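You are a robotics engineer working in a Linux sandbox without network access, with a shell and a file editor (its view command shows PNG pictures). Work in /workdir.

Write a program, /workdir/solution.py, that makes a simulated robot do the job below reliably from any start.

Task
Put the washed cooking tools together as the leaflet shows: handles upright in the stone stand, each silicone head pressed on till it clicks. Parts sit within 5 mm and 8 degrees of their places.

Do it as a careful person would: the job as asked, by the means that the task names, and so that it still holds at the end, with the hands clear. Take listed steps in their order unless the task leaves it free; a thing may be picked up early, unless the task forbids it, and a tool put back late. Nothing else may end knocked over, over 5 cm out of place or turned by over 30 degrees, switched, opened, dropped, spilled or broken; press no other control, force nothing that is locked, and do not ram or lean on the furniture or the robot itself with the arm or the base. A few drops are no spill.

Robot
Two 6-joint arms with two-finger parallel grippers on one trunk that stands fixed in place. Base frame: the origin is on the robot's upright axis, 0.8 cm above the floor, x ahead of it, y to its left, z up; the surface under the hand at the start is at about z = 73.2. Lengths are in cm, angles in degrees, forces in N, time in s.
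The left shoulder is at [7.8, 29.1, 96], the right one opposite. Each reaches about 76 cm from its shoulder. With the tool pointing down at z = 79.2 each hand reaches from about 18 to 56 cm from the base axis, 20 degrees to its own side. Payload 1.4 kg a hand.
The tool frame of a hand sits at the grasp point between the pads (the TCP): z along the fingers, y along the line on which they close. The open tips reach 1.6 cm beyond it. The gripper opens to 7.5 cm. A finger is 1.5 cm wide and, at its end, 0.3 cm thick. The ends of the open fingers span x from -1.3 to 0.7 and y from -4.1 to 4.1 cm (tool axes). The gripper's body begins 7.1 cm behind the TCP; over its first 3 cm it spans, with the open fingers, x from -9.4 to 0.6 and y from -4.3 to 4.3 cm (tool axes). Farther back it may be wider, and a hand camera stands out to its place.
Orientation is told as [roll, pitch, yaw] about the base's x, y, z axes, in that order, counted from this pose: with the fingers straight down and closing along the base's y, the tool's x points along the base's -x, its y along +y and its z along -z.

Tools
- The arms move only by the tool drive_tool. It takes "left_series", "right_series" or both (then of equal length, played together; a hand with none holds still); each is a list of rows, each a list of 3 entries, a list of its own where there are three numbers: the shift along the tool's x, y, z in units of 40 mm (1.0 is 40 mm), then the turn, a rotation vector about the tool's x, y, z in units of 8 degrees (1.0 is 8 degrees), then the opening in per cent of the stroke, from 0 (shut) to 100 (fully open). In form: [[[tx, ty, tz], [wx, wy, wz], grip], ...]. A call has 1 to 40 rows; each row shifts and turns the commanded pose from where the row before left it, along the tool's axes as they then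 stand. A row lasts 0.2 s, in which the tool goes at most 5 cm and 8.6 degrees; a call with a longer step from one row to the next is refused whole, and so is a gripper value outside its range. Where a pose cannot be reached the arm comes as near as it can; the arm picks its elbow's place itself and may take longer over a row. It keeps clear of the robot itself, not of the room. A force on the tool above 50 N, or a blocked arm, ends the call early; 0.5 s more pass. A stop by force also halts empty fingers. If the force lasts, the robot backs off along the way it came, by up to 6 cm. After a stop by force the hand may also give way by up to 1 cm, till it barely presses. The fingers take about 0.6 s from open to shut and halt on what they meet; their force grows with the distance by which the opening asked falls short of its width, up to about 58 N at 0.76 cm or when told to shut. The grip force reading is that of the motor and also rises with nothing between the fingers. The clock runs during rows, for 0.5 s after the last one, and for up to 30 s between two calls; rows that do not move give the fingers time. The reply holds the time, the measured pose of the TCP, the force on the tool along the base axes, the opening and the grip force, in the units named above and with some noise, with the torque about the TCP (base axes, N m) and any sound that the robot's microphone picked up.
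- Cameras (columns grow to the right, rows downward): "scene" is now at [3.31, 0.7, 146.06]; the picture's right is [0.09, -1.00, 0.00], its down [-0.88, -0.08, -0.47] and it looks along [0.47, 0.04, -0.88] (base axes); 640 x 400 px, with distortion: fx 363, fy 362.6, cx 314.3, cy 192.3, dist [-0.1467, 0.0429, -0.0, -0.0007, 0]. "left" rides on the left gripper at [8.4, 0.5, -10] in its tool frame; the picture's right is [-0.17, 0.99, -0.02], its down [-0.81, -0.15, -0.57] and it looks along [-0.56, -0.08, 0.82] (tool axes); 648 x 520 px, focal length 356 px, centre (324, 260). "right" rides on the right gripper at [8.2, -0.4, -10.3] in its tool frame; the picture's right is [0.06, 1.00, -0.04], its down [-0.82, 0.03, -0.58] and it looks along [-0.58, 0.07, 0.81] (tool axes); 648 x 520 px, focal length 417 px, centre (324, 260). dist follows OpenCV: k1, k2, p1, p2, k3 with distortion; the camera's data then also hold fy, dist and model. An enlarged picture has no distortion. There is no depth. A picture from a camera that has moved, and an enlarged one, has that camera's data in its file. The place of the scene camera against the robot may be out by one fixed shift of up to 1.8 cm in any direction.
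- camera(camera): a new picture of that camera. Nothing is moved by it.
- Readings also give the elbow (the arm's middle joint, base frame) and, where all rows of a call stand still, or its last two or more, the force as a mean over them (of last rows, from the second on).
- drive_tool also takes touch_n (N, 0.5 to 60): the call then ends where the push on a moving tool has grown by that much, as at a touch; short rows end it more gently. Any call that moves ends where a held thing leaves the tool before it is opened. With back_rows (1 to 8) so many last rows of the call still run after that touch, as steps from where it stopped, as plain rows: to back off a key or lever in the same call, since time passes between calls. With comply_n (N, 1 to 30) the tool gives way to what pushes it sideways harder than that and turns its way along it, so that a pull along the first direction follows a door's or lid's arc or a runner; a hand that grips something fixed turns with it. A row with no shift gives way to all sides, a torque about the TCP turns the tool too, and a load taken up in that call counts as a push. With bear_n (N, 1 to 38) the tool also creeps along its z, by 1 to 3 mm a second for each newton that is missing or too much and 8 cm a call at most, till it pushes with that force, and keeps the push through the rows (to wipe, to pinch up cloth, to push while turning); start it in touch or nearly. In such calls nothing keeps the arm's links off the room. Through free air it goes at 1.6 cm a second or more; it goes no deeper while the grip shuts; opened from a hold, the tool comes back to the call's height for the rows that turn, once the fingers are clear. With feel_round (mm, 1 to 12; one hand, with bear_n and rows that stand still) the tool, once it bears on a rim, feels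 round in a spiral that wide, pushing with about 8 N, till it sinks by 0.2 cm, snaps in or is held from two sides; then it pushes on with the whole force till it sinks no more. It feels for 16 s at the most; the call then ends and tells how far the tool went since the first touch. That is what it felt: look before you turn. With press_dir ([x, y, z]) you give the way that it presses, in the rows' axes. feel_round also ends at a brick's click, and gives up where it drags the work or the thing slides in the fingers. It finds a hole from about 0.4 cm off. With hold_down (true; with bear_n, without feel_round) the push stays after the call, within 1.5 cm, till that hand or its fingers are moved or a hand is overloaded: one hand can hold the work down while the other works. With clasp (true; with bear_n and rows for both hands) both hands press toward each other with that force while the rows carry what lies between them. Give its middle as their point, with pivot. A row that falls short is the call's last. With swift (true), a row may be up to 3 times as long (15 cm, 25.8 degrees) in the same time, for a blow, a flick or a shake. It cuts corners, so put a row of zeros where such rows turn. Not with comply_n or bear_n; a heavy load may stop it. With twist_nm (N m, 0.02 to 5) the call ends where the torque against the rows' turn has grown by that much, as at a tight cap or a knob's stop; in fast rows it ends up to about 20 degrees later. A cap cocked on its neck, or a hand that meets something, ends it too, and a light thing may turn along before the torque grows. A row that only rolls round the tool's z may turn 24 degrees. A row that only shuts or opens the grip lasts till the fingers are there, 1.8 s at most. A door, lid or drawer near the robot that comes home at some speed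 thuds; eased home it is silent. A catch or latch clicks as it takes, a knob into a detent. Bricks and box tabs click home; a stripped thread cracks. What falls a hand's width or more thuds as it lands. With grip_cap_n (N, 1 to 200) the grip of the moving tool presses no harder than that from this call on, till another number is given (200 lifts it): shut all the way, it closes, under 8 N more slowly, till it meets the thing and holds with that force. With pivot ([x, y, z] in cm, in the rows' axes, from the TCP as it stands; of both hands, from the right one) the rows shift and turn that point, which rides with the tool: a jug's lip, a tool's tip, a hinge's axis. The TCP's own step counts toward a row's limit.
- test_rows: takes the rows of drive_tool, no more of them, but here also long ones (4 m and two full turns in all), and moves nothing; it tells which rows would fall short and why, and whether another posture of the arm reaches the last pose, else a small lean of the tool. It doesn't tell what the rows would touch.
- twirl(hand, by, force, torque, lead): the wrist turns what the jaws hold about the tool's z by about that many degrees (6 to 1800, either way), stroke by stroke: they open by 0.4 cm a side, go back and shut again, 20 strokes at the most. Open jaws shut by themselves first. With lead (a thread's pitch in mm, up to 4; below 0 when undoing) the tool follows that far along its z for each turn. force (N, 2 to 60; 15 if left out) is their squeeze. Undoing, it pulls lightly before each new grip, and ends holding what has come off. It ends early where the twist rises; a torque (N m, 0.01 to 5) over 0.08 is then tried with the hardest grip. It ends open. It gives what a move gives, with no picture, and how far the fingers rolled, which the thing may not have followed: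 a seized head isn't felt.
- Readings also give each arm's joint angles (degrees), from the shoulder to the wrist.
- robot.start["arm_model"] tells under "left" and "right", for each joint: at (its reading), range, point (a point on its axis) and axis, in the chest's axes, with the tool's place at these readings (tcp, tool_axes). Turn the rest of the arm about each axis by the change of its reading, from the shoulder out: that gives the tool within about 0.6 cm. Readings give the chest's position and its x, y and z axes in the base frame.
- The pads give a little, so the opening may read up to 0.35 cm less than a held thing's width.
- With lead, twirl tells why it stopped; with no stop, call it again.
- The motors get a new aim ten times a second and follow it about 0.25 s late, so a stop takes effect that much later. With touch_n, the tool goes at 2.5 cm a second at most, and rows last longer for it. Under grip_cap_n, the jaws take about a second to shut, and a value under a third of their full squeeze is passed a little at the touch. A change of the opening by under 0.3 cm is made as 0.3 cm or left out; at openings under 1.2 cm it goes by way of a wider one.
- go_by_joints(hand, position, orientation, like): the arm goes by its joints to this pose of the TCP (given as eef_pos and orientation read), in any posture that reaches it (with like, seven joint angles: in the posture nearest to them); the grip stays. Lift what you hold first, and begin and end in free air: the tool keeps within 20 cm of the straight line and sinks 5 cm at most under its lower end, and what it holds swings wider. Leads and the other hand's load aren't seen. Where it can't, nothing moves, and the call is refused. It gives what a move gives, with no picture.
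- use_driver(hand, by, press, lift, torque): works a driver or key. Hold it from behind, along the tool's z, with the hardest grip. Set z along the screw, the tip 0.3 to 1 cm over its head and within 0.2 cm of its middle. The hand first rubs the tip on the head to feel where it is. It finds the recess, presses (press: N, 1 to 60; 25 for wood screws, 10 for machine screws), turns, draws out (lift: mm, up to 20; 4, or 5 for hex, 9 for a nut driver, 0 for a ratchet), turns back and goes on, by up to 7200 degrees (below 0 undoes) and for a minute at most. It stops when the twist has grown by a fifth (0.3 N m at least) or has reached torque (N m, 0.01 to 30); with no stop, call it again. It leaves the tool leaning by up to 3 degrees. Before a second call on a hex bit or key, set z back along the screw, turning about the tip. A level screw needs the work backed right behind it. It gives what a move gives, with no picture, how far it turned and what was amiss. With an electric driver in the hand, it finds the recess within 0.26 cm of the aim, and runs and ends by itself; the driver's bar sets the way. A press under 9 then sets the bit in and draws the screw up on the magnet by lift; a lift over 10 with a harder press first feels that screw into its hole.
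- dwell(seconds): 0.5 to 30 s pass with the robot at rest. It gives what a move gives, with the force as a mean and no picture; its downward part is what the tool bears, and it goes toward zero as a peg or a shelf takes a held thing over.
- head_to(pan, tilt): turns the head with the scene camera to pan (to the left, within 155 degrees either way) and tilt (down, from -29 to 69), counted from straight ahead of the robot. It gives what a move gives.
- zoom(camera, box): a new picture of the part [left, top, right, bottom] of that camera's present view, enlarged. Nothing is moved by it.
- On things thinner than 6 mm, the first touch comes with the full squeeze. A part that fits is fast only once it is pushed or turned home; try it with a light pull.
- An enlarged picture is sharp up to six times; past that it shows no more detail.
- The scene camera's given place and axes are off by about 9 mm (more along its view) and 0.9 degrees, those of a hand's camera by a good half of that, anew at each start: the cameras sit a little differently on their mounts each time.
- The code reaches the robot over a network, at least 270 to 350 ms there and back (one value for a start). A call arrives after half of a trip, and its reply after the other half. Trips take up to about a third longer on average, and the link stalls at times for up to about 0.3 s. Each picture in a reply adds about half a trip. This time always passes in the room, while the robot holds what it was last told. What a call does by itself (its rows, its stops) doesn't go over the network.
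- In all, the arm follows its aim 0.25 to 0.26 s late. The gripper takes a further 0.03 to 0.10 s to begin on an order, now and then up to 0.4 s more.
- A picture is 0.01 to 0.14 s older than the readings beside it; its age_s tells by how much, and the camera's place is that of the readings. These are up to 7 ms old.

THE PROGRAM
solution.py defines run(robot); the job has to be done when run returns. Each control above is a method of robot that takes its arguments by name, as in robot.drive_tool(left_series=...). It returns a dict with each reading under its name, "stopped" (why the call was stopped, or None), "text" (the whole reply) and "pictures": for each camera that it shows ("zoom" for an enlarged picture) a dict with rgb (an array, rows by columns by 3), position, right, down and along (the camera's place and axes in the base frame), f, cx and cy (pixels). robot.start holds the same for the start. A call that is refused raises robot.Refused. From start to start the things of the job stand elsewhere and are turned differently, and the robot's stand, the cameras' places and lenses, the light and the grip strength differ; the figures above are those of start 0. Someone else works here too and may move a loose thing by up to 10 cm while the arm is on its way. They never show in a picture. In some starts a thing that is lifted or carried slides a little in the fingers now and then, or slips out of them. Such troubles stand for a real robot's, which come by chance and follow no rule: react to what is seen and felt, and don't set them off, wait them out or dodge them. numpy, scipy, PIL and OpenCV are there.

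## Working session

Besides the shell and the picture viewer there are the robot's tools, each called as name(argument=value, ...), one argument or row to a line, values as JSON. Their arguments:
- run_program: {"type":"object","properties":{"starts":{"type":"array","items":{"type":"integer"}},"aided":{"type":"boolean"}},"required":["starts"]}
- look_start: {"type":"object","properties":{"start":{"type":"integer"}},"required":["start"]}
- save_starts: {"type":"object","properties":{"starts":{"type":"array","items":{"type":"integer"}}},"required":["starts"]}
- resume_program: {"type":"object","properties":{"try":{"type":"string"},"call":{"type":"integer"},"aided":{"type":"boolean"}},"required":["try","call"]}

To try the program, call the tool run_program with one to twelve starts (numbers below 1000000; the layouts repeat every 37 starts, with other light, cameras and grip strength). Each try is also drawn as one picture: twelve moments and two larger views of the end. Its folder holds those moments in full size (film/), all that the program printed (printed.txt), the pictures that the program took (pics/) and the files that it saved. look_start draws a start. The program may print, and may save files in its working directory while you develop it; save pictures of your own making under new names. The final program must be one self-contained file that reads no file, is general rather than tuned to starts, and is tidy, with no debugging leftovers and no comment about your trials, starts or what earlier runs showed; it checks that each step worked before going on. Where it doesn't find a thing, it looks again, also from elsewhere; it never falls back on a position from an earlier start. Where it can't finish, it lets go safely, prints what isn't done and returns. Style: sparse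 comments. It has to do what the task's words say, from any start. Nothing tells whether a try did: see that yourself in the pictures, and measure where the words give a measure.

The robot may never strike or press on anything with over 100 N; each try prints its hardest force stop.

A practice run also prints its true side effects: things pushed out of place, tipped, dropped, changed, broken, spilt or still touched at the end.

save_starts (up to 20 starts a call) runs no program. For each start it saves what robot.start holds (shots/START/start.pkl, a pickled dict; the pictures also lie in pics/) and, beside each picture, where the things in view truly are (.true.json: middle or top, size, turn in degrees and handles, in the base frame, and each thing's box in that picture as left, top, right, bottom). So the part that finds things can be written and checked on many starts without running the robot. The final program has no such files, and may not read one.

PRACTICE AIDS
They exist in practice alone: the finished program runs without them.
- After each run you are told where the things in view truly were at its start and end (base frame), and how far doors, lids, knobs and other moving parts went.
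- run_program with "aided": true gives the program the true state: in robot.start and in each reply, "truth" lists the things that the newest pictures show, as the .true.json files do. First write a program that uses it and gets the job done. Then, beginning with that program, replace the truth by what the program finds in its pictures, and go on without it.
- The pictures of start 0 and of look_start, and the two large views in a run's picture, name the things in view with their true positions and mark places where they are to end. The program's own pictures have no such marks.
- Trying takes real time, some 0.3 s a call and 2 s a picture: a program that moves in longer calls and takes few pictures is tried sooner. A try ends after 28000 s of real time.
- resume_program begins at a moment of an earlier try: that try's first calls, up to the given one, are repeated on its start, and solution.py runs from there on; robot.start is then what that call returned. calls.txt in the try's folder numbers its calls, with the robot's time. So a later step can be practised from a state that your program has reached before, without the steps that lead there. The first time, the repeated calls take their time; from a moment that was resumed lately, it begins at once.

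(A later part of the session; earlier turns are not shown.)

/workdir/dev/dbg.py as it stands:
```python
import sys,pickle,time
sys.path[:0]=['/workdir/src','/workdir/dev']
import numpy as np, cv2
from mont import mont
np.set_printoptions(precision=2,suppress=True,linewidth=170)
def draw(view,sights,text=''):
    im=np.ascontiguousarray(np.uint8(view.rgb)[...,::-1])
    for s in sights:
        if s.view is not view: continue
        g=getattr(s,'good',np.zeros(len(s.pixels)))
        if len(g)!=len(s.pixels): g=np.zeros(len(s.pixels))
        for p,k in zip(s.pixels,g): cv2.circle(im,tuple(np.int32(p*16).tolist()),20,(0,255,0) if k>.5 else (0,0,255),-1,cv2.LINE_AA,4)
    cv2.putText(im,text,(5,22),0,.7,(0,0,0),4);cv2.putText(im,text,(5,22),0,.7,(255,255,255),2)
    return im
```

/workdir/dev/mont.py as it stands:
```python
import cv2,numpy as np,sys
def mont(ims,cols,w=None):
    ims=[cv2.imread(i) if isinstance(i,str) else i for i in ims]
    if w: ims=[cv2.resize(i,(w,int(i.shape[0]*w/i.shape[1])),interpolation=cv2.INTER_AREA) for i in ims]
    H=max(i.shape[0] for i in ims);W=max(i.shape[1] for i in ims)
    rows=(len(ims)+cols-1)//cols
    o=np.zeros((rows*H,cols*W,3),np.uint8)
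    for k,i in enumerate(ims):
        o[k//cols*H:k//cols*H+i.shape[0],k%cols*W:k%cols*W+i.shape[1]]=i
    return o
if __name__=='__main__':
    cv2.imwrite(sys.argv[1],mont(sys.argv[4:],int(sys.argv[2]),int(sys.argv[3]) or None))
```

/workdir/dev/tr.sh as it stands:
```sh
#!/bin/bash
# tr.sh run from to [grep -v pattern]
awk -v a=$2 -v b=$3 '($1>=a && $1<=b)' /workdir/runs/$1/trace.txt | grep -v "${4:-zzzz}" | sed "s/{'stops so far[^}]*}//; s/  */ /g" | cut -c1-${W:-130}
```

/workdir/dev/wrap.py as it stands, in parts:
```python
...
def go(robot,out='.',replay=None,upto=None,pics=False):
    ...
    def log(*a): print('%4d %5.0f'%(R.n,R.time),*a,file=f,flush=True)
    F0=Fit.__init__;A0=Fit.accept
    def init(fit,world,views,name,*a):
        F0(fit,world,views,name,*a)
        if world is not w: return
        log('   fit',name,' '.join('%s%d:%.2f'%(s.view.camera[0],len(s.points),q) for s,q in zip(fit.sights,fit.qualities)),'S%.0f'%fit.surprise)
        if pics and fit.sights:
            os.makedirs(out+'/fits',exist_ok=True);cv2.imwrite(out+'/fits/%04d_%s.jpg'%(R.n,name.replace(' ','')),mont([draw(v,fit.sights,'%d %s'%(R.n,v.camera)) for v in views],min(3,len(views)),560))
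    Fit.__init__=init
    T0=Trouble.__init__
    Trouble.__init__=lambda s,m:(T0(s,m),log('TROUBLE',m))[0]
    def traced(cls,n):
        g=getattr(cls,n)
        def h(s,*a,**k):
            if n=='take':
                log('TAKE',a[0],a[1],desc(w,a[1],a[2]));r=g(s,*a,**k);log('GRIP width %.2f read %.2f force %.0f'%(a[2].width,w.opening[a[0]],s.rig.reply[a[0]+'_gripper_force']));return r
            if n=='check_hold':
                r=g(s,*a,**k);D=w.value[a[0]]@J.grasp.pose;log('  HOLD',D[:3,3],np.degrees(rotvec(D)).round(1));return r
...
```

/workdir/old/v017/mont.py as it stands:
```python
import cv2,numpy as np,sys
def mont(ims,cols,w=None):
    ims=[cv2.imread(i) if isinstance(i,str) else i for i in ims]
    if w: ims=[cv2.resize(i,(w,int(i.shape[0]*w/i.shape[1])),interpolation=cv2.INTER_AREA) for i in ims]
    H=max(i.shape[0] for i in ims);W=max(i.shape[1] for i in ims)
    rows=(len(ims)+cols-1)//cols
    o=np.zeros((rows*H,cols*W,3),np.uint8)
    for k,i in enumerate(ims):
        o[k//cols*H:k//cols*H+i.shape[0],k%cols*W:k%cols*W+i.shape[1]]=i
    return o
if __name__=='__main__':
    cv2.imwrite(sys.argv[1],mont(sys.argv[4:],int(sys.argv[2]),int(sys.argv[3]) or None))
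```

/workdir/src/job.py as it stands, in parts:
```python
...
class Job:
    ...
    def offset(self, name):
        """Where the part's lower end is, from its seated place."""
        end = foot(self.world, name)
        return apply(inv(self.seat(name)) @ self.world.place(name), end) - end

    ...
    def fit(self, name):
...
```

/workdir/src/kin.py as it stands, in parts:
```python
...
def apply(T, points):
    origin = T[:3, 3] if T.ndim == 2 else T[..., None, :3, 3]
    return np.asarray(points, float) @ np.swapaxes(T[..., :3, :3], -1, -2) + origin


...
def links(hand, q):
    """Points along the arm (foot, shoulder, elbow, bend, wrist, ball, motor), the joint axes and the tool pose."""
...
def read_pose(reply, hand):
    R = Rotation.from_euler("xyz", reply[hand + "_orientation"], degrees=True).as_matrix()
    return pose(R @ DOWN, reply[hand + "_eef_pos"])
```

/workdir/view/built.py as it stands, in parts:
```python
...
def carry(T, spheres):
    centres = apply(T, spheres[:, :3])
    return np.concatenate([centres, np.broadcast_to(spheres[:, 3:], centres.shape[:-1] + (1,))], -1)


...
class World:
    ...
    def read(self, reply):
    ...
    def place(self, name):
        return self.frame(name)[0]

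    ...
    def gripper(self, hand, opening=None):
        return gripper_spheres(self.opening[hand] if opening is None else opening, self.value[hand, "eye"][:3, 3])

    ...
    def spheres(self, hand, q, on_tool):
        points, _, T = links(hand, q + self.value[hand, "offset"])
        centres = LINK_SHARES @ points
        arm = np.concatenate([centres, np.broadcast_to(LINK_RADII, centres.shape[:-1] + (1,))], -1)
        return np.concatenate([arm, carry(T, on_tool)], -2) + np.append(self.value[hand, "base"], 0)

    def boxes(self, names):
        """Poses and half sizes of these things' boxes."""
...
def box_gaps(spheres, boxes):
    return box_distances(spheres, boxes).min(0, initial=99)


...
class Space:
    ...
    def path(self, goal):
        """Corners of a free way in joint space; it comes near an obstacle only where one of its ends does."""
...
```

```bash
cd /workdir && W=170 dev/tr.sh 017_start0 490 515; echo; W=170 dev/tr.sh 017_start3 574 597;  echo; W=170 dev/tr.sh 017_start7 544 570
```

```text
 490 773 . r 27 [ 30.8 -42.3 100. ] lag [ 0.56 0.09 -0.1 0.14 -0.27 0.33] F [-0.8, 1.0, -1.8] g 4.29 GAP 2.2 2.2@0 6.0 
 491 773 fit stand s81:1.00 S0
 491 773 fit blue s94:0.95 S3
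 491 773 fit board s155:1.00 S10
 492 776 . l 2 [31. 42. 99.7] lag [ 0.18 0.09 -0.8 0.8 0.1 -0.3 ] F [1.8, 0.1, 1.8] g 5.41 
 492 776 TAKE left blue w6.9/90d
 493 783 . l 28 [ 32.9 -17.4 81. ] lag [-0.27 0.17 -0.37 0.28 -0.09 -0.65] F [0.3, -2.2, 1.2] g 5.41 GAP 6.1 2.5@27 2.5 
 495 783 fit blue l170:0.91 S5
 495 783 fit board l134:1.00 s127:0.88 S10
 496 785 . l 3 [ 32.9 -17.8 81.4] lag [-0.19 -0.32 -0.26 0.17 -0.01 0.01] F [3.3, -6.2, -1.7] g 5.41 
 497 788 . l 6 [ 33. -19.6 78. ] lag [-0.11 0.23 -0.88 0.54 0. 0.21] F [-2.0, 3.9, 1.2] g 5.41 
 499 788 fit blue l169:0.92 S11
 499 788 fit board l135:0.99 s127:0.88 S8
 500 790 . l 5 [ 32.8 -20.5 76.2] lag [-0.19 0.76 -0.63 -1.23 -0.71 -0.13] F [-5.1, 10.1, 11.2] g 5.41 
 501 792 . l 1 [ 32.9 -20.4 76.1] lag [-0.15 0.97 -0.53 -2.67 -0.96 -0.45] F [-6.6, 13.2, 16.5] g 5.41 
 502 793 . l 1 [ 32.9 -20.5 76.1] lag [-0.19 1.09 -0.21 -4.41 -1.32 -0.71] F [-7.8, 13.6, 20.5] g 5.41 
 503 794 . l 2 [ 32.9 -20.5 76.1] lag [-0.2 1.36 -0.36 -5.67 -1.8 -1.15] F [-4.6, 9.5, 23.0] g 5.41 
 504 795 . l 2 [ 33. -20.5 76. ] lag [-0.19 1.44 -0.23 -7.23 -2.19 -1.56] F [-7.0, 12.7, 26.6] g 5.41 
 505 796 . l 2 [ 33.1 -20.5 76. ] lag [-0.06 1.58 -0.24 -8.72 -2.6 -1.99] F [-10.9, 20.2, 30.1] g 5.43 
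 506 798 TROUBLE stopped in row 1 (left hand): the force on the tool passed its limit at 52 N (the readings are from after the stop)
 506 798 . l 2 [ 33.1 -20.6 76.1] lag [0. 0. 0. 0. 0. 0.] F [-2.5, 5.0, 3.2] g 4.6 stopped in row 1 (left hand): the force on the tool passed its limit at 52 N (the readi
 506 798 WITHDRAW
 507 800 . l 7 [ 33.1 -20.4 81.6] lag [ 0.13 -0.38 -0.66 1.1 0.12 0.2 ] F [0.0, -0.1, -2.5] g 4.32 
 507 800 CATCH_UP
 511 800 fit stand s39:1.00 s23:1.00 s33:1.00 s41:1.00 S1
 511 800 fit handle 1 s77:1.00 s71:0.99 s74:0.98 S8
 511 800 fit handle 2 s35:0.99 s31:0.99 S4
 511 800 fit handle 3 s33:0.94 s30:0.93 s32:0.93 S2
 511 800 fit handle 4 s35:0.99 s31:0.98 s32:1.00 S7
 511 800 fit pink s119:0.97 s65:0.97 s113:0.99 S1
 511 800 fit green s105:0.98 s48:0.96 s120:0.97 S2
 511 800 fit yellow s63:0.96 s85:0.98 S4
 511 800 fit blue S0
 511 800 PICK blue
 512 811 . l 33 [31.1 42.1 99.6] lag [ 0.18 0.06 -1.05 1.35 0.4 0.43] F [3.1, 1.3, 0.8] g 4.32 GAP 2.8 2.8@0 6.1 
 513 811 fit stand s81:1.00 S0
 513 811 fit blue s90:0.95 S11
 513 811 fit board s157:1.00 S2
 514 813 . r 2 [ 30.8 -42.4 100. ] lag [ 0.53 0.01 -0.01 0.04 -0.38 0.31] F [0.2, 0.1, -1.0] g 4.29 
 514 813 TAKE right blue w0.6/75u
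 515 817 . r 15 [ 36.9 -18. 81.1] lag [ 0.69 -0.08 -0.36 0.27 0.14 0.19] F [-0.8, -1.1, 0.6] g 4.29 GAP 6.0 2.9@14 2.9 

 574 913 fit blue s89:0.97 S26
 574 913 fit board s154:0.95 S20
 575 925 . r 2 [ 30.7 -42. 100. ] lag [ 0.3 0.27 -0.27 -0.32 0.2 0.1 ] F [2.5, -0.9, 1.2] g 6.12 
 575 925 TAKE right blue w8.1/60d
 576 931 . r 24 [ 55.8 -20. 81.4] lag [ 0.21 0.45 -0.5 0.16 0.69 -0.21] F [-6.9, -4.4, 1.4] g 6.12 GAP 6.2 4.9@23 4.9 
 578 931 fit blue r167:1.00 S14
 578 931 fit board r121:0.83 s70:0.90 S30
 579 934 . r 6 [ 56.4 -19.7 81.8] lag [ 0.25 0.78 -1.16 0.74 0.61 0.44] F [-8.5, -5.6, 1.1] g 6.12 
 580 936 . r 7 [ 56.6 -21.8 78.4] lag [ 0.08 1.01 -1.59 0.7 0.7 -0.28] F [-2.1, -1.0, 0.7] g 6.12 
 582 936 fit blue r167:1.00 S2
 582 936 fit board r130:0.73 s62:0.96 S9
 583 939 . r 5 [ 56.9 -23.2 76.7] lag [-0.06 0.89 -0.59 -0.52 0.67 -0.21] F [-7.4, 0.7, 4.8] g 6.08 
 584 940 . r 1 [ 56.9 -23.2 76.6] lag [-0.19 1.26 -0.76 -1.08 0.66 -0.33] F [-5.1, 3.8, 8.2] g 6.08 
 585 941 . r 1 [ 56.9 -23.2 76.6] lag [-0.41 1.53 -1.02 -1.55 0.17 -0.47] F [-1.7, 7.7, 11.0] g 6.08 
 586 942 . r 1 [ 57. -23.3 76.6] lag [-0.59 1.07 0.15 -3.16 -0.23 -0.63] F [-10.8, 5.2, 13.5] g 6.04 
 587 943 . r 1 [ 57. -23.3 76.5] lag [-0.73 1.18 0.16 -3.92 -0.64 -0.8 ] F [-3.2, 11.4, 15.3] g 6.04 
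 588 944 . r 1 [ 57. -23.3 76.5] lag [-0.86 0.99 0.66 -5.11 -1.06 -1.01] F [-13.1, 6.7, 17.2] g 6.04 
 589 946 TROUBLE stopped in row 2 (right hand): the held thing left the tool
 589 946 . r 2 [ 57.8 -23.6 76.4] lag [0. 0. 0. 0. 0. 0.] F [-1.1, 0.6, 1.0] g 4.18 {'stopped in row 2 (right hand)': 'the held thing left the tool; the commanded pose is
 589 946 WITHDRAW
 590 948 . r 7 [ 57.7 -23.8 82. ] lag [ 0.16 0.18 -1.28 1.37 -0.08 0.05] F [6.0, 3.4, -1.1] g 4.18 
 590 948 CATCH_UP
 594 948 fit stand s73:1.00 s68:1.00 s62:1.00 S2
 594 948 fit handle 1 s70:1.00 s63:0.98 S6
 594 948 fit handle 2 s31:0.97 s29:0.97 S3
 594 948 fit handle 3 s23:1.00 s20:0.98 s19:0.99 S30
 594 948 fit handle 4 s31:0.97 s28:0.99 S2
 594 948 fit pink s33:0.98 s29:1.00 s97:0.94 S38
 594 948 fit green s117:0.91 s89:0.89 s116:0.86 S15
 594 948 fit yellow s105:1.00 s99:0.97 S2
 594 948 fit blue S0
 594 948 PICK blue
 595 956 . r 24 [ 30.8 -42.1 99.6] lag [ 0.47 0.02 -0.83 0.48 0.26 0.55] F [4.0, -0.8, 1.9] g 4.18 GAP 5.1 5.1@0 6.2 
 596 956 fit blue s87:0.49 S39
 596 956 fit blue s93:0.82 S41
 596 956 fit board s157:0.60 S33
 596 956 fit board s153:0.95 S16
 597 960 . r 2 [ 30.8 -42.1 99.6] lag [ 0.42 0.14 -0.88 0.53 0.16 0.5 ] F [2.5, -0.7, 0.8] g 5.66 
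 597 960 TAKE right blue w3.9/60d

 544 840 fit blue s92:0.97 S48
 544 840 fit board s139:0.79 S29
 544 840 fit board s139:0.83 S5
 545 842 . r 2 [ 31.2 -42. 99.9] lag [-0.01 -0.3 0.02 0.44 0.39 0.45] F [-2.4, 0.9, -2.5] g 4.28 
 545 842 TAKE right blue w0.9/60u
 546 844 . r 8 [ 26.4 -35.6 82.3] lag [ 0.51 -0.34 0.12 0.11 0.89 0.61] F [2.3, -1.1, 1.1] g 4.28 
 548 844 fit blue r167:0.97 s72:0.97 S8
 548 844 fit board r117:0.82 s114:0.91 S8
 549 847 . r 2 [ 26.8 -35.5 82.6] lag [ 0.1 -0.88 0.28 0.38 0.55 0.35] F [3.0, -0.5, -0.4] g 4.28 
 550 849 . r 9 [ 27.4 -36. 81.5] lag [ -1.93 9.14 0.86 -10.93 -0.69 -1.87] F [-1.4, 1.1, 1.7] g 4.28 {'right hand out of reach, approached as far as the arm can': "row 4 
 551 850 . r 3 [ 27.4 -36.1 81.5] lag [ -3.49 13.23 1.49 -14.81 -1.38 -3.4 ] F [-0.1, 1.2, 1.3] g 4.28 {'right hand out of reach, approached as far as the arm can': "row 
 552 851 . r 3 [ 27.4 -36.1 81.5] lag [ -5.03 17.23 2.15 -18.81 -2.08 -5.03] F [0.3, 0.8, 1.6] g 4.28 {'right hand out of reach, approached as far as the arm can': "row 1
 553 852 . r 3 [ 27.4 -36.1 81.5] lag [ -6.57 21.23 2.82 -22.81 -2.82 -6.77] F [0.1, 1.0, 1.0] g 4.28 {'right hand out of reach, approached as far as the arm can': "row 1
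 554 853 . r 3 [ 27.4 -36.1 81.5] lag [ -8.1 25.23 3.49 -26.81 -3.61 -8.62] F [-0.6, 1.6, 0.8] g 4.28 {'right hand out of reach, approached as far as the arm can': "row 2
 555 854 . r 3 [ 27.4 -36.1 81.5] lag [ -9.64 29.23 4.16 -30.81 -4.46 -10.6 ] F [-0.1, 0.9, 1.7] g 4.28 {'right hand out of reach, approached as far as the arm can': "row
 557 854 fit blue r169:1.00 s64:0.93 S6
 557 854 fit board r99:0.75 s112:0.92 S4
 558 859 . r 15 [ 29.5 -34. 87.5] lag [ -9.4 18.97 9.63 -26.6 -5.06 -9.81] F [-0.9, 1.1, 0.6] g 4.28 GAP -2.1 -2.1@0 1.0 
 559 865 . r 25 [ 30.7 -35. 85.4] lag [ -8.62 22.4 6.89 -26.64 -4.83 -9.16] F [-3.6, 1.7, -0.8] g 4.28 GAP 1.2 0.3@21 0.4 
 560 867 . r 5 [ 27.8 -34.8 83. ] lag [ -9.82 26.86 5.8 -29.62 -4.67 -10.33] F [1.5, 0.2, 0.4] g 4.28 
 561 869 . r 5 [ 24.8 -34.9 81. ] lag [-11.47 31.68 4.72 -33.46 -4.28 -12.45] F [-1.6, 1.1, -1.4] g 4.28 
 562 871 . r 3 [ 24.6 -35.2 80.9] lag [-13.89 35.6 4. -36.86 -3.85 -15.12] F [0.6, 0.3, 2.3] g 4.28 {'right hand out of reach, approached as far as the arm can': "row 2 (
 563 872 . r 3 [ 24.5 -35.2 80.8] lag [-16.4 39.33 3.38 -40.85 -3.38 -19.05] F [-1.6, -0.6, 0.4] g 4.28 {'right hand out of reach, approached as far as the arm can': "row
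 564 873 . r 3 [ 24.5 -35.2 80.8] lag [-18.9 43.33 2.71 -44.85 -2.86 -23.05] F [-2.6, -0.6, 0.9] g 4.28 {'right hand out of reach, approached as far as the arm can': "row
 565 874 . r 2 [ 24.5 -35.3 80.8] lag [-18.77 43.17 2.74 -44.76 -2.94 -23.03] F [0.0, 0.5, -2.1] g 2.98 
 566 876 . r 2 [ 24.6 -35.3 80.8] lag [-18.68 43.3 2.58 -44.47 -2.84 -22.98] F [2.3, 0.0, 0.0] g 0.0 
 567 877 . r 2 [ 24.6 -35.3 80.8] lag [-18.66 43.31 2.57 -44.45 -2.78 -22.87] F [0.5, -0.7, -1.3] g 4.35 
 568 883 . r 22 [ 24.1 -28.6 94.7] lag [-18.28 8.61 19.85 -26.8 -4.68 -21.42] F [0.6, -2.1, -2.1] g 4.35 GAP -4.7 -4.7@0 -1.7 
 568 883 TROUBLE the grip on blue did not take
 568 883 WITHDRAW
 568 883 CATCH_UP
```

```bash
cd /workdir && cat dev/harness.py | head -60; cat > dev/a5.py <<'EOF'
import sys,pickle,glob;sys.path[:0]=['/workdir/src','/workdir/dev']
from rig import *
np.set_printoptions(precision=1,suppress=True,linewidth=200)
def load(d):
    f=open(f'/workdir/runs/{d}/log.pkl','rb');L=[]
    while True:
        try: L.append(pickle.load(f))
        except EOFError: return L
if __name__=='__main__':
  for d in sys.argv[1:]:
    L=load(d);n=0
    for i,e in enumerate(L):
        r=e[-1] if isinstance(e,(tuple,list)) else e
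        if not isinstance(r,dict): continue
        for k,v in r.items():
            if 'out of reach' in k and n<3:
                n+=1;h=k.split()[0];q=ik(h,read_pose(r,h));print(d,i,k,v,q,'\n',links(h,q)[0].tolist() and links(h,q)[0].round(1).tolist())
EOF
python dev/a5.py 017_start7 017_start0 017_start1 017_start2 017_start3 017_start4 017_start5 017_start6
```

```text
"""Logging / replay wrapper."""
import pickle,time,os,sys,cv2,numpy as np,traceback
def load(path):
    out=[]
    with open(path,'rb') as f:
        while True:
            try: out.append(pickle.load(f))
            except Exception: return out
def unpack(r):
    if 'pictures' not in r: return r
    r=dict(r);r['pictures']={c:dict(p,rgb=cv2.imdecode(p['rgb'],1)) for c,p in r['pictures'].items()};return r
def pack(r):
    if 'pictures' not in r: return r
    r=dict(r);r['pictures']={c:dict(p,rgb=cv2.imencode('.png',np.ascontiguousarray(p['rgb']))[1]) for c,p in r['pictures'].items()};return r
class End(BaseException): pass
class Refused(Exception): pass
class Logged:
    def __init__(s,robot=None,replay=None,upto=None,out='log.pkl'):
        s.robot=robot;s.old=load(replay) if replay else [];s.n=0;s.warned=False
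        if upto is not None: s.old=s.old[:upto+1]
        s.Refused=robot.Refused if robot else Refused
        s.f=open(out,'wb') if robot else None
        s.start=unpack(s.old[0][2]) if s.old else robot.start
        s.truth={};s.last=s.start;s.save('start',{},s.start);s.t0=time.time();s.pics=0
    def save(s,name,k,r):
        if s.f: pickle.dump((name,k,pack(r)),s.f);s.f.flush()
        if 'time_s' in r: s.time=r['time_s']
        if r.get('truth'): s.truth=r['truth']
    def __getattr__(s,name):
        def call(**k):
            s.n+=1;s.pics+=name in('camera','zoom')
            if s.n<len(s.old):
                n,k0,r=s.old[s.n]
                if n!=name or list(k)!=list(k0) or k.get('camera')!=k0.get('camera'): raise End(f'diverged at {s.n}: {name} {list(k)} vs {n} {list(k0)}')
                r=unpack(r)
            elif s.robot is None: raise End('end of log')
            else: r=getattr(s.robot,name)(**k)
            s.save(name,k,r);s.last=r
            return r
        return call
017_start7 550 right hand out of reach, approached as far as the arm can row 4 (row 4: the arm would meet the robot's body; short by 0.4 cm and 0.0 degrees) [ -8.6 -13.6 160.4   4.6 105.5  22.9] 
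 [[6.0, -30.0, 96.0], [8.0, -30.3, 96.0], [1.8, -29.4, 121.7], [6.8, -30.1, 124.9], [20.1, -32.1, 104.4], [23.6, -32.7, 97.9], [28.8, -33.4, 100.8]]
017_start7 551 right hand out of reach, approached as far as the arm can row 1 (row 1: the arm would meet the robot's body; short by 0.4 cm and 0.0 degrees) [ -8.6 -13.7 160.5   4.5 105.5  22.9] 
 [[6.0, -30.0, 96.0], [8.0, -30.3, 96.0], [1.8, -29.4, 121.7], [6.8, -30.1, 124.9], [20.0, -32.1, 104.4], [23.5, -32.7, 97.9], [28.7, -33.4, 100.8]]
017_start7 552 right hand out of reach, approached as far as the arm can row 1 (row 1: the arm would meet the robot's body; short by 0.3 cm and 0.0 degrees) [ -8.6 -13.7 160.5   4.5 105.5  22.9] 
 [[6.0, -30.0, 96.0], [8.0, -30.3, 96.0], [1.8, -29.4, 121.7], [6.8, -30.1, 124.9], [20.0, -32.1, 104.4], [23.5, -32.7, 97.9], [28.7, -33.4, 100.8]]
```

```bash
cd /workdir && python dev/mont.py view/m.jpg 2 900 runs/017_start0/fits/0499_blue.jpg runs/017_start0/fits/0499_board.jpg runs/017_start3/fits/0582_blue.jpg runs/017_start3/fits/0582_board.jpg
```

```text
(no output)
```

View /workdir/view/m.jpg

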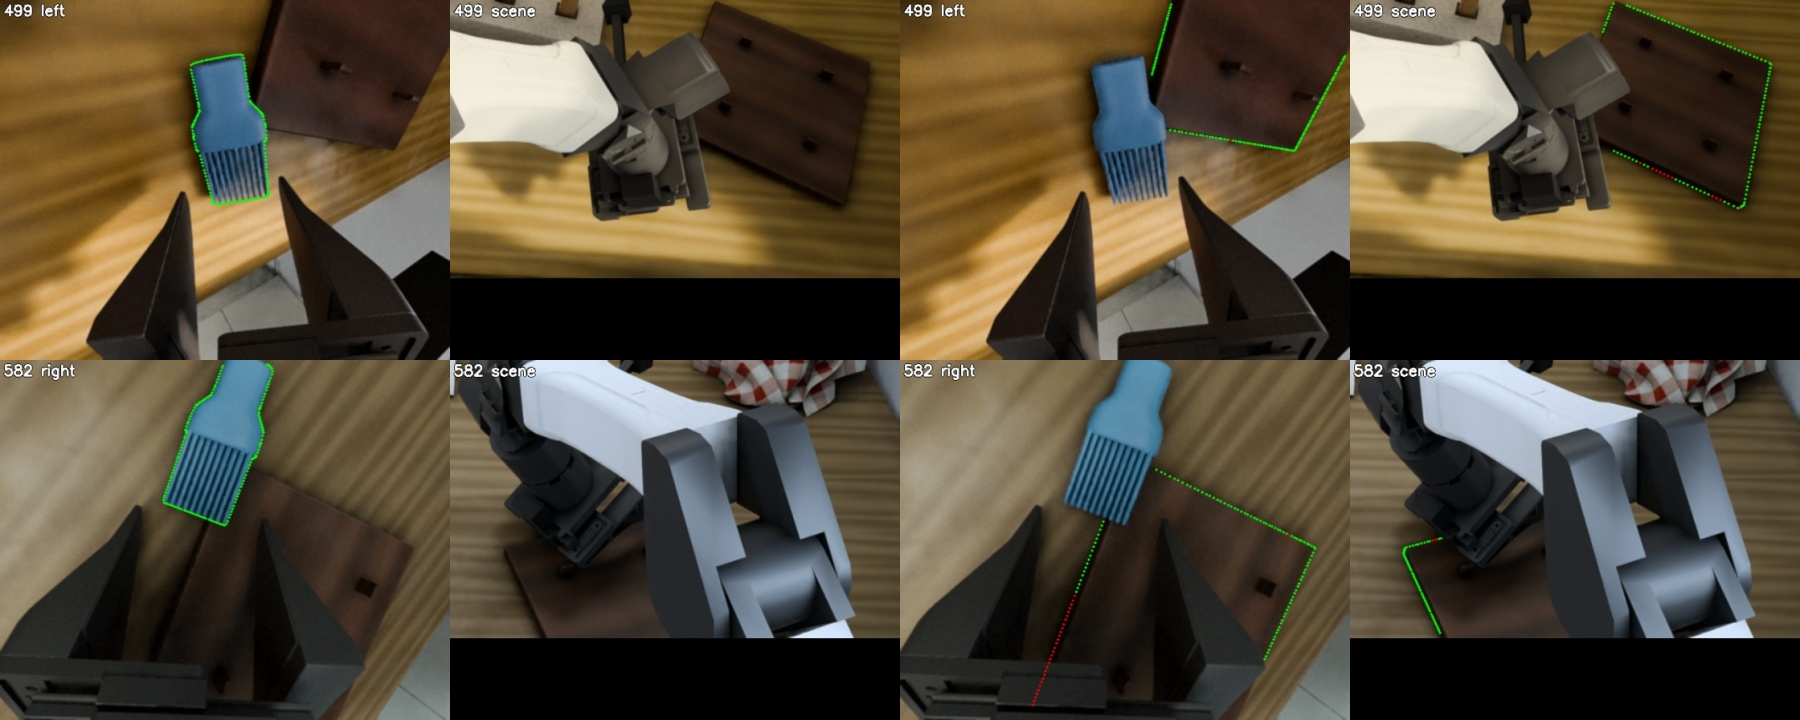

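```bash
cd /workdir && cat dev/rp.py; export OMP_NUM_THREADS=1; (python dev/rp.py 017_start0 501 > view/a.txt 2>&1 & python dev/rp.py 017_start3 584 > view/b.txt 2>&1; wait); cat view/a.txt view/b.txt; ls -t view/st_* | head -3
```

```text
"""replay up to a call and pickle the job state"""
import sys,pickle
sys.path[:0]=['/workdir/src','/workdir/dev']
import wrap,os
def state(d,upto):
    os.makedirs('/workdir/view/rp_'+d,exist_ok=True)
    return wrap.go(None,'/workdir/view/rp_'+d,f'/workdir/runs/{d}/log.pkl',upto,False)
if __name__=='__main__':
    J=state(sys.argv[1],int(sys.argv[2]));pickle.dump((J.world,J.hole,J.rig.aim,J.grasp),open(f'/workdir/view/st_{sys.argv[1]}_{sys.argv[2]}.pkl','wb'))
calls 502 pics 200 robot 791.6 real 49 cpu 49
Setback: not where it was: handle 4
calls 585 pics 237 robot 940.0 real 121 cpu 121
view/st_017_start3_584.pkl
view/st_017_start0_501.pkl
view/st_016_start1_60.pkl
```

```bash
cd /workdir && cat > dev/a6.py <<'EOF'
import sys,pickle;sys.path[:0]=['/workdir/src','/workdir/dev']
from job import *
np.set_printoptions(precision=2,suppress=True,linewidth=200)
for f,h in (('017_start0_501','left'),('017_start3_584','right')):
    w,hole,aim,g=pickle.load(open(f'view/st_{f}.pkl','rb'))
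    print(f,'table',w.table,'board',w.place('board')[:3,3],'blue',w.place('blue')[:3,3],'axes z',w.place('blue')[2,:3])
    print(' blue low',apply(w.place('blue'),SHAPES['blue'].vertices*w.scale)[:,2].min(),'sd',np.sqrt(np.diag(w.P)[w.index['blue']]))
    S=carry(w.place(h),w.gripper(h));n=len(FINGER_SPHERES)
    print(' tips low',(S[:n,2]-S[:n,3]).min(),(S[n:2*n,2]-S[n:2*n,3]).min(),'body',(S[2*n:,2]-S[2*n:,3]).min(),w.place(h)[:3,3])
    A=w.spheres(h,w.joints[h],w.gripper(h))
    for name in w.holder:
        d=box_gaps(A,w.boxes([name]))
        if d.min()<3: print('  ',name,d.min(),d.argmin(),len(A))
EOF
python dev/a6.py; python - <<'EOF'
import json
for s in (0,3):
    for t in json.load(open(f'/workdir/shots/{s}/pics/000_scene.true.json'))['things']:
        if 'blue' in t['name'] or 'stand' in t['name'] or 'pegged' in t['name']: print(s,t['name'],t['centre'],t['yaw'],t.get('tilt'),t.get('foot_top_z'))
EOF
```

```text
017_start0_501 table 73.06118838491881 board [ 41.07 -34.48  74.24] blue [ 35.87 -20.83  74.54] axes z [0.45 0.89 0.  ]
 blue low 73.2607602315018 sd [0.22 0.15 0.26 0.01 0.01 0.01]
 tips low 75.60825481499947 73.1522199683054 body 80.33404207777299 [ 33.37 -19.95  75.61]
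   blue 0.26317192912101744 47 99
   board 2.736644077301025 17 99
017_start3_584 table 73.53768554541335 board [ 44.9  -22.12  74.5 ] blue [ 57.74 -27.42  74.68] axes z [ 0.42  0.91 -0.  ]
 blue low 73.47493960901893 sd [0.27 0.16 0.23 0.01 0.01 0.01]
 tips low 75.51381712315222 73.55264420286079 body 76.44583058486032 [ 56.27 -23.84  75.81]
   blue 0.8113725662231446 47 99
   board 1.5417794895172119 22 99
0 stone utensil stand [50.0, -0.1, 75.3] -101.0 0 [73.2, 77.5]
0 blue brush head [35.5, -21.1, 74.6] -86.0 90 [72.8, 76.3]
0 pegged drying board [40.7, -34.5, 74.6] -114.0 0 [73.2, 76.1]
3 stone utensil stand [44.3, 7.9, 76.3] 25.0 0 [74.2, 78.4]
3 blue brush head [57.5, -27.1, 75.5] -154.0 90 [73.8, 77.2]
3 pegged drying board [44.7, -21.8, 75.6] -68.0 0 [74.2, 77.0]
```

```bash
cd /workdir && W=150 dev/tr.sh 017_start0 318 353 "fit"; echo; W=150 dev/tr.sh 017_start0 576 606 "fit"; echo;  W=150 dev/tr.sh 017_start2 630 662 "fit"
```

```text
 318 531 HOLD [ 0.03 0.03 -0.17] [ 0.6 0.2 -0.8]
 318 531 MISS pink [ 0.02 -0.1 3.28] [-0.1 -0.4 0.7] doubt 0.037
 319 534 . r 1 [ 48.4 -10.9 99.6] lag [ 0.04 0.09 -0.34 -0.31 -0.4 0.19] F [6.2, 0.6, 1.5] g 0.83 
 320 535 . r 1 [ 48.4 -10.8 99.4] lag [ 0.01 0.05 -0.36 -0.13 -0.33 0.22] F [3.5, 0.3, 1.4] g 0.83 
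 321 536 . r 1 [ 48.4 -10.9 99.1] lag [-0.03 0.15 -0.57 0.09 -0.39 0.05] F [5.5, 0.7, 1.0] g 0.83 
 322 537 . r 1 [ 48.4 -10.8 99. ] lag [-0.12 0.02 -0.27 0.03 -0.43 -0. ] F [4.5, 0.7, 0.9] g 0.83 
 323 538 . r 1 [ 48.4 -10.9 98.7] lag [-0.15 -0.08 -0.21 -0.05 -0.51 -0.09] F [5.1, 0.6, 2.3] g 0.83 
 324 539 . r 1 [ 48.4 -10.9 98.5] lag [-0.09 0. -0.37 0.09 -0.41 -0.02] F [5.3, 1.6, 1.8] g 0.83 
 327 539 HOLD [-0.04 0.04 -0.1 ] [ 0.5 0.3 -0.9]
 327 539 MISS pink [ 0.02 -0.04 1.98] [-0.4 0.3 0.6] doubt 0.042
 327 539 PRESS pink
 328 542 . r 1 [ 48.4 -11. 98.4] lag [ 0.01 0.2 -0.47 0.54 0.08 0.13] F [5.9, 1.3, 2.8] g 0.83 
 329 543 . r 1 [ 48.3 -11. 98.4] lag [-0.05 0.31 -0.33 0.84 0.3 -0.03] F [4.6, 0.9, 3.4] g 0.83 
 330 544 . r 1 [ 48.3 -10.9 98.2] lag [-0.11 0.51 -0.58 1.55 0.72 -0.07] F [5.0, 0.1, 4.8] g 0.83 
 331 545 . r 1 [ 48.3 -10.9 98.2] lag [-0.13 0.35 -0.03 1.46 1.07 -0.03] F [-4.4, -1.4, 1.2] g 0.83 
 332 546 . r 1 [ 48.2 -11. 98.1] lag [-0.11 0.64 -0.28 1.78 1.46 -0.13] F [-2.6, -0.2, 3.2] g 0.83 
 333 547 . r 1 [ 48.3 -11. 98. ] lag [-0.03 0.65 -0.04 1.79 1.92 -0.03] F [-4.2, 0.0, 5.9] g 0.83 
 334 548 . r 1 [ 48.2 -11.2 97.4] lag [ 0.11 0.51 -0.45 1.96 2.07 0.12] F [-4.1, -1.1, 3.0] g 0.83 
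 335 550 . r 1 [ 48.2 -11.2 97.4] lag [0.13 0.46 0.12 1.29 2.09 0.05] F [0.9, -0.2, 8.6] g 0.83 
 336 551 . r 1 [ 48.4 -11. 97.3] lag [0.2 0.43 0.37 1.65 2.58 0.14] F [4.5, 1.1, 8.7] g 0.83 
 337 552 . r 1 [ 48.4 -11. 97.3] lag [ 0.18 0.88 -0.12 2.62 3.04 0.19] F [4.3, 0.2, 9.8] g 0.83 
 338 553 . r 1 [ 48.3 -11. 97.2] lag [0.22 0.72 0.38 2.55 3.5 0.2 ] F [-2.8, -0.4, 8.2] g 0.83 
 339 554 . r 1 [ 48.3 -11. 97.2] lag [ 0.12 1.17 -0.16 3.57 3.92 0.08] F [2.2, 0.6, 13.4] g 0.83 
 340 555 . r 1 [ 48.2 -11. 97.1] lag [0.06 1.2 0.03 3.72 4.32 0.01] F [-3.8, -0.7, 12.4] g 0.83 
 341 556 . r 1 [ 48.3 -11.1 97. ] lag [ 0.12 1.35 0.01 4.16 4.77 -0.11] F [-2.8, -0.5, 13.1] g 0.83 
 342 557 . r 1 [ 48.3 -11.1 97. ] lag [ 0.09 1.21 0.47 4.1 5.25 -0.03] F [0.3, 0.2, 16.8] g 0.83 
 343 558 . r 1 [ 48.3 -11. 96.9] lag [ 0.07 1.26 0.49 4.57 5.81 -0.1 ] F [-2.4, -1.4, 15.9] g 0.83 
 344 559 . r 1 [ 48.3 -11.1 96.8] lag [ 0.17 1.45 0.35 5.23 6.37 -0.21] F [-0.8, 0.2, 19.9] g 0.83 
 345 560 . r 1 [ 48. -11.4 96.2] lag [0.03 0.94 0.56 4.43 5.87 0.19] F [0.7, 0.5, 14.1] g 0.83 {'heard': 'snap'} 
 346 563 . r 7 [ 48.4 -11. 96.5] lag [ 0.11 0.27 0.04 -0.18 0.07 0.06] F [3.4, 0.4, 3.6] g 0.83 
 346 563 LET_GO pink
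 347 564 . r 2 [ 48.3 -11. 96.3] lag [ 0.12 0.26 -0.21 -0.12 0.15 0.05] F [2.9, 0.1, 0.9] g 2.83 
 348 567 . r 8 [ 47.5 -15.7 100.8] lag [ 0.09 0.36 -0.74 0.66 -0.22 -0.21] F [-1.7, 0.5, -2.9] g 2.83 
 351 567 MISS pink [0.03 0. 0.03] [-0. 0.4 0.5] doubt 0.028
 351 567 PICK green
 352 574 . l 25 [31. 42.1 99.7] lag [ 0.29 0.17 -0.88 0.88 0.32 0.55] F [1.6, -0.6, -1.6] g 7.49 GAP 5.9 3.7@6 6.1 
 353 579 . r 16 [ 31. -42. 100.] lag [-0.03 -0.04 0.1 -0.1 0.29 0.54] F [2.2, -1.2, 2.1] g 2.83 GAP 1.9 1.9@0 6.0 

 576 907 . l 2 [51.8 10.8 96.2] lag [ 0.36 0.42 -1.19 2.62 0.39 0.33] F [2.3, -2.3, 4.0] g 4.13 
 577 908 . l 1 [51.8 10.9 96. ] lag [ 0.44 0.4 -1.13 3.41 0.34 0.2 ] F [-1.0, 0.0, 4.5] g 4.13 
 578 910 . l 1 [51.6 10.8 96. ] lag [ 0.27 0.52 -0.94 4. 0.17 0.2 ] F [2.4, -0.3, 5.8] g 4.13 
 579 911 . l 1 [51.7 10.8 95.9] lag [ 0.19 0.49 -0.68 4.64 -0.07 0.11] F [1.0, -0.9, 5.9] g 4.13 
 580 912 . l 1 [51.6 11. 95.7] lag [ 0.22 0.68 -0.95 5.53 -0.16 0.16] F [0.0, -0.7, 5.9] g 4.13 
 581 913 . l 1 [51.5 11.1 95.5] lag [ 0.35 0.87 -0.99 5.9 -0.11 0.22] F [2.0, -0.7, 7.5] g 4.13 
 582 914 . l 1 [51.5 10.9 95.2] lag [ 0.28 0.45 -0.28 5.71 -0.27 0.23] F [-2.6, 1.1, 7.6] g 4.13 
 583 915 . l 1 [51.6 11. 95.1] lag [ 0.37 0.72 -0.62 6.93 -0.3 0.36] F [3.2, -1.7, 10.9] g 4.13 
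 584 916 . l 1 [51.5 11. 95. ] lag [ 0.34 0.92 -0.64 7.42 -0.4 0.34] F [-2.7, 1.2, 9.6] g 4.13 
 585 917 . l 1 [51.6 11. 95. ] lag [ 0.36 1.18 -0.77 8.32 -0.49 0.37] F [1.2, -1.8, 11.7] g 4.13 
 586 918 . l 1 [51.6 10.9 94.9] lag [ 0.35 1.26 -0.73 9.18 -0.62 0.35] F [2.3, 0.3, 13.9] g 4.13 
 587 919 . l 1 [51.6 10.9 94.8] lag [ 0.34 1.24 -0.54 10.01 -0.68 0.42] F [1.5, -0.8, 14.3] g 4.13 
 588 920 . l 1 [51.6 11. 94.8] lag [ 0.41 1.25 -0.33 10.77 -0.81 0.4 ] F [1.4, -1.0, 17.5] g 4.13 
 589 921 . l 1 [51.5 11. 94.7] lag [ 0.48 1.35 -0.24 11.49 -0.83 0.36] F [-1.0, 1.1, 16.6] g 4.13 
 590 922 . l 1 [51.4 10.8 94.6] lag [ 0.26 1.35 -0.17 12.17 -1.01 0.3 ] F [-1.1, 1.4, 18.7] g 4.13 
 591 924 . l 1 [51.4 11. 94.4] lag [ 0.22 1.14 0.27 12.47 -1.26 0.18] F [1.4, 0.1, 19.3] g 4.13 
 592 925 . l 1 [51.2 11.1 94.1] lag [ 0.22 1.46 -0.32 13.45 -1.38 0.24] F [0.2, -0.8, 19.4] g 4.13 
 593 926 . l 1 [51.3 11.1 93.9] lag [ 0.26 1.46 -0.21 13.81 -1.5 0.22] F [1.0, -0.3, 21.0] g 4.13 
 594 927 . l 1 [51.2 11.1 93.7] lag [ 0.26 1.53 -0.08 14.01 -1.52 0.26] F [-0.7, 0.2, 20.9] g 4.13 
 595 928 . l 1 [51. 11.1 93.6] lag [ 0.22 1.8 -0.15 14.05 -1.62 0.28] F [0.9, 0.2, 21.3] g 4.13 
 596 929 . l 1 [51. 11.1 93.3] lag [ 0.15 1.94 -0.4 14.44 -1.74 0.27] F [0.6, -0.2, 20.3] g 4.13 
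 597 930 . l 1 [51.2 11. 92.9] lag [ 0.19 1.31 0.6 13.98 -1.75 0.34] F [-1.5, 0.4, 20.6] g 4.13 {'heard': 'snap', 'stops so far': '1, the hardest at 5
 598 933 . l 11 [52.4 10.9 94.2] lag [ 0.34 0.29 -1.21 2.85 0.2 0.24] F [-1.0, 0.3, 2.9] g 4.13 GAP 1.8 -1.0@9 -0.8 
 598 933 LET_GO blue
 599 935 . l 2 [52.1 10.9 94. ] lag [ 0.17 0.27 -1.15 1.93 0.02 0.28] F [-0.5, 0.1, 1.5] g 5.82 
 600 937 . l 8 [47.7 11.8 98.2] lag [ 0.17 -0.24 -0.85 1.33 0.27 0.39] F [3.8, -1.4, -0.8] g 5.82 
 603 937 MISS blue [-0.01 0. -0.03] [-0. 0. -0.7] doubt 0.028
 604 942 . l 13 [30.8 42.1 99.5] lag [ 0.29 0.42 -1.59 1.18 -0.07 0.08] F [-3.3, -1.7, -2.7] g 5.82 GAP 3.7 3.7@0 6.1 
 605 948 . r 23 [ 31.2 -41.8 100. ] lag [-0.5 -0.24 0.16 0.05 0.23 -0.19] F [2.2, -0.1, -0.1] g 7.46 GAP 4.8 4.8@0 6.0 
 605 948 CATCH_UP

 632 921 HOLD [0.36 0.03 0.14] [ 3.3 -1.9 -2. ]
 632 921 MISS blue [-0.03 0.03 2.13] [ 0. -0.1 -0. ] doubt 0.042
 632 921 PRESS blue
 633 924 . r 1 [54.6 4.5 95.7] lag [-0.26 -0.02 0.38 0.14 -0.28 -0.22] F [4.8, 1.0, 1.7] g 3.91 
 634 925 . r 1 [54.7 4.5 95.6] lag [-0.23 -0.06 0.68 0.73 0.31 -0.06] F [2.9, 1.9, 1.5] g 3.91 
 635 926 . r 1 [54.7 4.6 95.4] lag [-0.27 -0.08 0.93 1.44 0.65 -0.13] F [-6.0, -2.1, 2.1] g 3.91 
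 636 927 . r 1 [54.6 4.6 95.3] lag [-0.32 -0.04 1.07 2.02 1.15 -0.02] F [-4.2, -1.9, 2.9] g 3.91 
 637 928 . r 1 [54.6 4.5 95.2] lag [-0.33 0.18 0.91 3.03 1.56 -0.17] F [-2.1, -1.3, 5.4] g 3.9 
 638 929 . r 1 [54.6 4.4 95.1] lag [-0.27 0.26 1.09 3.39 2.03 0.01] F [3.6, 1.7, 5.7] g 3.9 
 639 930 . r 1 [54.5 4.3 94.7] lag [-0.28 0.59 0.38 4.16 1.87 -0.12] F [-1.6, -0.6, 5.7] g 3.9 
 640 931 . r 1 [54.6 4.4 94.6] lag [-0.25 0.62 0.59 4.65 2.3 -0.1 ] F [-2.1, 1.3, 6.4] g 3.9 
 641 932 . r 1 [54.6 4.5 94.4] lag [-0.32 0.46 1.2 4.73 2.63 -0.07] F [0.0, -0.3, 9.4] g 3.9 
 642 933 . r 1 [54.7 4.6 94.4] lag [-0.37 0.56 1.17 5.94 3.05 -0.23] F [2.2, 1.3, 11.7] g 3.9 
 643 934 . r 1 [54.7 4.4 94.3] lag [-0.21 0.66 1.04 7.09 3.78 -0.33] F [3.7, 2.9, 12.5] g 3.9 
 644 935 . r 1 [54.5 4.4 94.2] lag [-0.2 0.77 1.31 7.29 4.3 -0.15] F [-1.9, -0.3, 12.0] g 3.9 
 645 936 . r 1 [54.5 4.4 94.1] lag [-0.21 0.89 1.42 7.75 4.76 -0.22] F [-1.1, -0.8, 14.4] g 3.9 
 646 937 . r 1 [54.6 4.4 94.1] lag [-0.22 1.15 1.38 8.43 5.15 -0.35] F [-1.6, 0.1, 15.7] g 3.9 
 647 938 . r 1 [54.7 4.4 94. ] lag [-0.18 1.25 1.2 9.77 5.63 -0.34] F [0.4, 1.5, 18.0] g 3.9 
 648 939 . r 1 [54.6 4.4 93.8] lag [-0.25 1.18 1.57 10.21 6.02 -0.39] F [1.5, 0.6, 18.3] g 3.9 
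 649 940 . r 1 [54.5 4.3 93.7] lag [-0.18 1.34 1.55 10.68 6.52 -0.3 ] F [1.3, 0.5, 18.4] g 3.9 
 650 941 . r 1 [54.5 4.4 93.6] lag [-0.24 1.61 1.35 11.56 6.89 -0.49] F [1.3, 1.1, 19.7] g 3.9 
 651 942 . r 1 [54.6 4.4 93.5] lag [-0.19 1.58 1.55 12.29 7.44 -0.51] F [-1.7, -0.5, 22.4] g 3.9 
 652 943 . r 1 [54.6 4.3 93.5] lag [-0.23 1.84 1.54 12.89 7.64 -0.53] F [1.7, 0.9, 22.0] g 3.9 
 653 944 . r 1 [54.5 4.2 93.2] lag [-0.21 1.94 1.71 12.88 7.77 -0.54] F [0.8, 0.1, 20.7] g 3.9 
 654 945 . r 1 [54.5 4.2 92.6] lag [-0.2 1.55 2.24 12.24 7.73 -0.53] F [-1.7, 0.3, 21.4] g 3.9 {'heard': 'snap'} 
 655 949 . r 12 [54.7 4.9 93.8] lag [-0.28 -0.33 1.01 -0.38 0.11 -0.2 ] F [-5.9, -1.6, 0.0] g 3.89 GAP 1.5 -1.0@10 -0.9 
 655 949 LET_GO blue
 656 950 . r 2 [54.7 4.8 93.8] lag [-0.21 -0.32 0.78 0.01 0.12 -0.31] F [-1.6, 0.1, 2.1] g 5.69 
 657 952 . r 6 [54.6 1.4 95. ] lag [-0.45 -0.54 1.22 -0.5 -0.8 -0.36] F [5.3, 2.0, -1.4] g 5.69 
 660 952 MISS blue [-0. 0.03 -0.02] [-0.3 -0.3 -0.7] doubt 0.029
 661 959 . l 21 [ 31. 42. 100.] lag [-0.05 -0.08 0.04 -0.06 0.01 0.34] F [-1.4, -1.7, -1.4] g 7.5 GAP 5.0 5.0@0 6.0 
 662 963 . r 18 [ 31.3 -41.9 99.9] lag [-0.35 -0.29 -0.06 0.42 0.29 0.23] F [0.0, 0.4, -2.0] g 5.69 GAP 4.4 4.4@0 6.3 
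 662 963 CATCH_UP
```

```bash
cd /workdir && python - <<'EOF'
import re
s=open('dev/wrap.py').read()
s=s.replace("""    Fit.__init__=init
""","""    def init2(fit,world,views,name,*a): fit.name=name;init(fit,world,views,name,*a)
    def accept(fit):
        A0(fit)
        if fit.world is w and w.holder.get(fit.name) not in (None,*SIDE):
            h=fit.name if fit.name in HANDLES else w.holder[fit.name];log('   LEAN',h,np.degrees(w.value[h][:2,2]).round(1),'z %.2f'%J.offset(h)[2])
        if fit.world is w and fit.name in ('stand','board'): log('   AT',fit.name,w.value[fit.name][:3,3],'%.1f'%np.degrees(np.arctan2(*w.value[fit.name][1::-1,0])))
    Fit.__init__=init2;Fit.accept=accept
""")
open('dev/wrap.py','w').write(s)
EOF
export OMP_NUM_THREADS=1; (python dev/rp.py 017_start0 2000 > view/a.txt 2>&1 & python dev/rp.py 017_start2 2000 > view/b.txt 2>&1; wait); cat view/a.txt view/b.txt; for s in 0 2; do for h in 1 2 3 4; do echo -n "s$s h$h: "; grep "LEAN handle $h" view/rp_017_start$s/trace.txt | sed 's/  */ /g' | awk '{n=$1; $1=$2=$3=$4=$5=""; sub(/z .*/,""); gsub(/  +/,""); printf "%s:%s", n,$0}'; echo; done; grep "LET_GO" view/rp_017_start$s/trace.txt | awk '{printf "%s %s %s; ",$1,$4,$5}'; echo; done
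```

```text
Setback: stopped in row 1 (left hand): the force on the tool passed its limit at 52 N (the readings are from after the stop)
All four tools are put together.
calls 609 pics 237 robot 948.0 real 61 cpu 61
Setback: handle 2 has slid in the fingers
Setback: handle 4 has slid in the fingers
All four tools are put together.
calls 666 pics 259 robot 963.4 real 68 cpu 69
s0 h1: 93:[0.2 0.1] 511:[0.3 0.3] 559:[0. 0.7] 565:[-0.1 0.6] 574:[-0.1 0.6] 603:[-0.1 2.4] 603:[-0. 2.4] 609:[-0.1 2.5] 609:[-0. 2.3] 
s0 h2: 160:[0.1 0.5] 436:[-0.2 0.1] 443:[-0.3 0.1] 449:[-0.1 0.1] 455:[-0.1 0.5] 465:[-0.1 0.7] 488:[-0.1 0.5] 488:[-0.1 0.4] 511:[0. 0.6] 511:[-0. 0.6] 609:[0. 0.7] 609:[0. 0.6] 
s0 h3: 287:[-0.1 0.2] 310:[0. 0.3] 318:[-0.1 0.3] 327:[-0.5 0.3] 351:[-0.4 0.4] 351:[-0.2 0.4] 511:[-0.3 0.4] 511:[-0.3 0.4] 609:[-0.4 0.4] 609:[-0.3 2.9] 
s0 h4: 231:[-0.1 0.2] 373:[-0.1 0.5] 380:[-0.1 0.4] 392:[-0.1 0.4] 413:[0.2 0.3] 413:[0.1 0.4] 511:[0.3 0.5] 511:[0.3 0.4] 609:[0.3 0.5] 609:[0.3 0.3] 
88 handle 1; 155 handle 2; 226 handle 4; 282 handle 3; 346 pink ; 408 green ; 483 yellow ; 598 blue ; 
s2 h1: 295:[-0. 0.1] 481:[ 0.5 -0.1] 486:[ 0.4 -0. ] 495:[0.5 0. ] 520:[0.4 0.1] 520:[0.4 0.1] 666:[0.5 0. ] 666:[0.5 0.1] 
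s2 h2: 130:[0.1 0. ] 177:[ 0. -0.] 611:[ 0.3 -0.1] 618:[ 0.2 -0.1] 632:[0.2 0.2] 660:[0.3 2.7] 660:[0.3 2.9] 666:[0.3 3. ] 666:[0.5 3. ] 
s2 h3: 363:[-0. -0.1] 387:[-0. -0.1] 392:[-0.1 -0.1] 404:[-0.2 -0.1] 433:[-0.2 -0.1] 433:[-0.1 -0.1] 666:[ 0. -0.2] 666:[ 0.1 -0.1] 
s2 h4: 227:[-0. -0.] 545:[ 0.4 -0.1] 551:[ 0.4 -0.1] 560:[0.2 0. ] 584:[0.1 0.2] 584:[0.1 0.1] 666:[ 0.2 -0. ] 666:[0.5 0.1] 
125 handle 2; 222 handle 4; 290 handle 1; 358 handle 3; 428 pink ; 515 green ; 579 yellow ; 655 blue ; 
```

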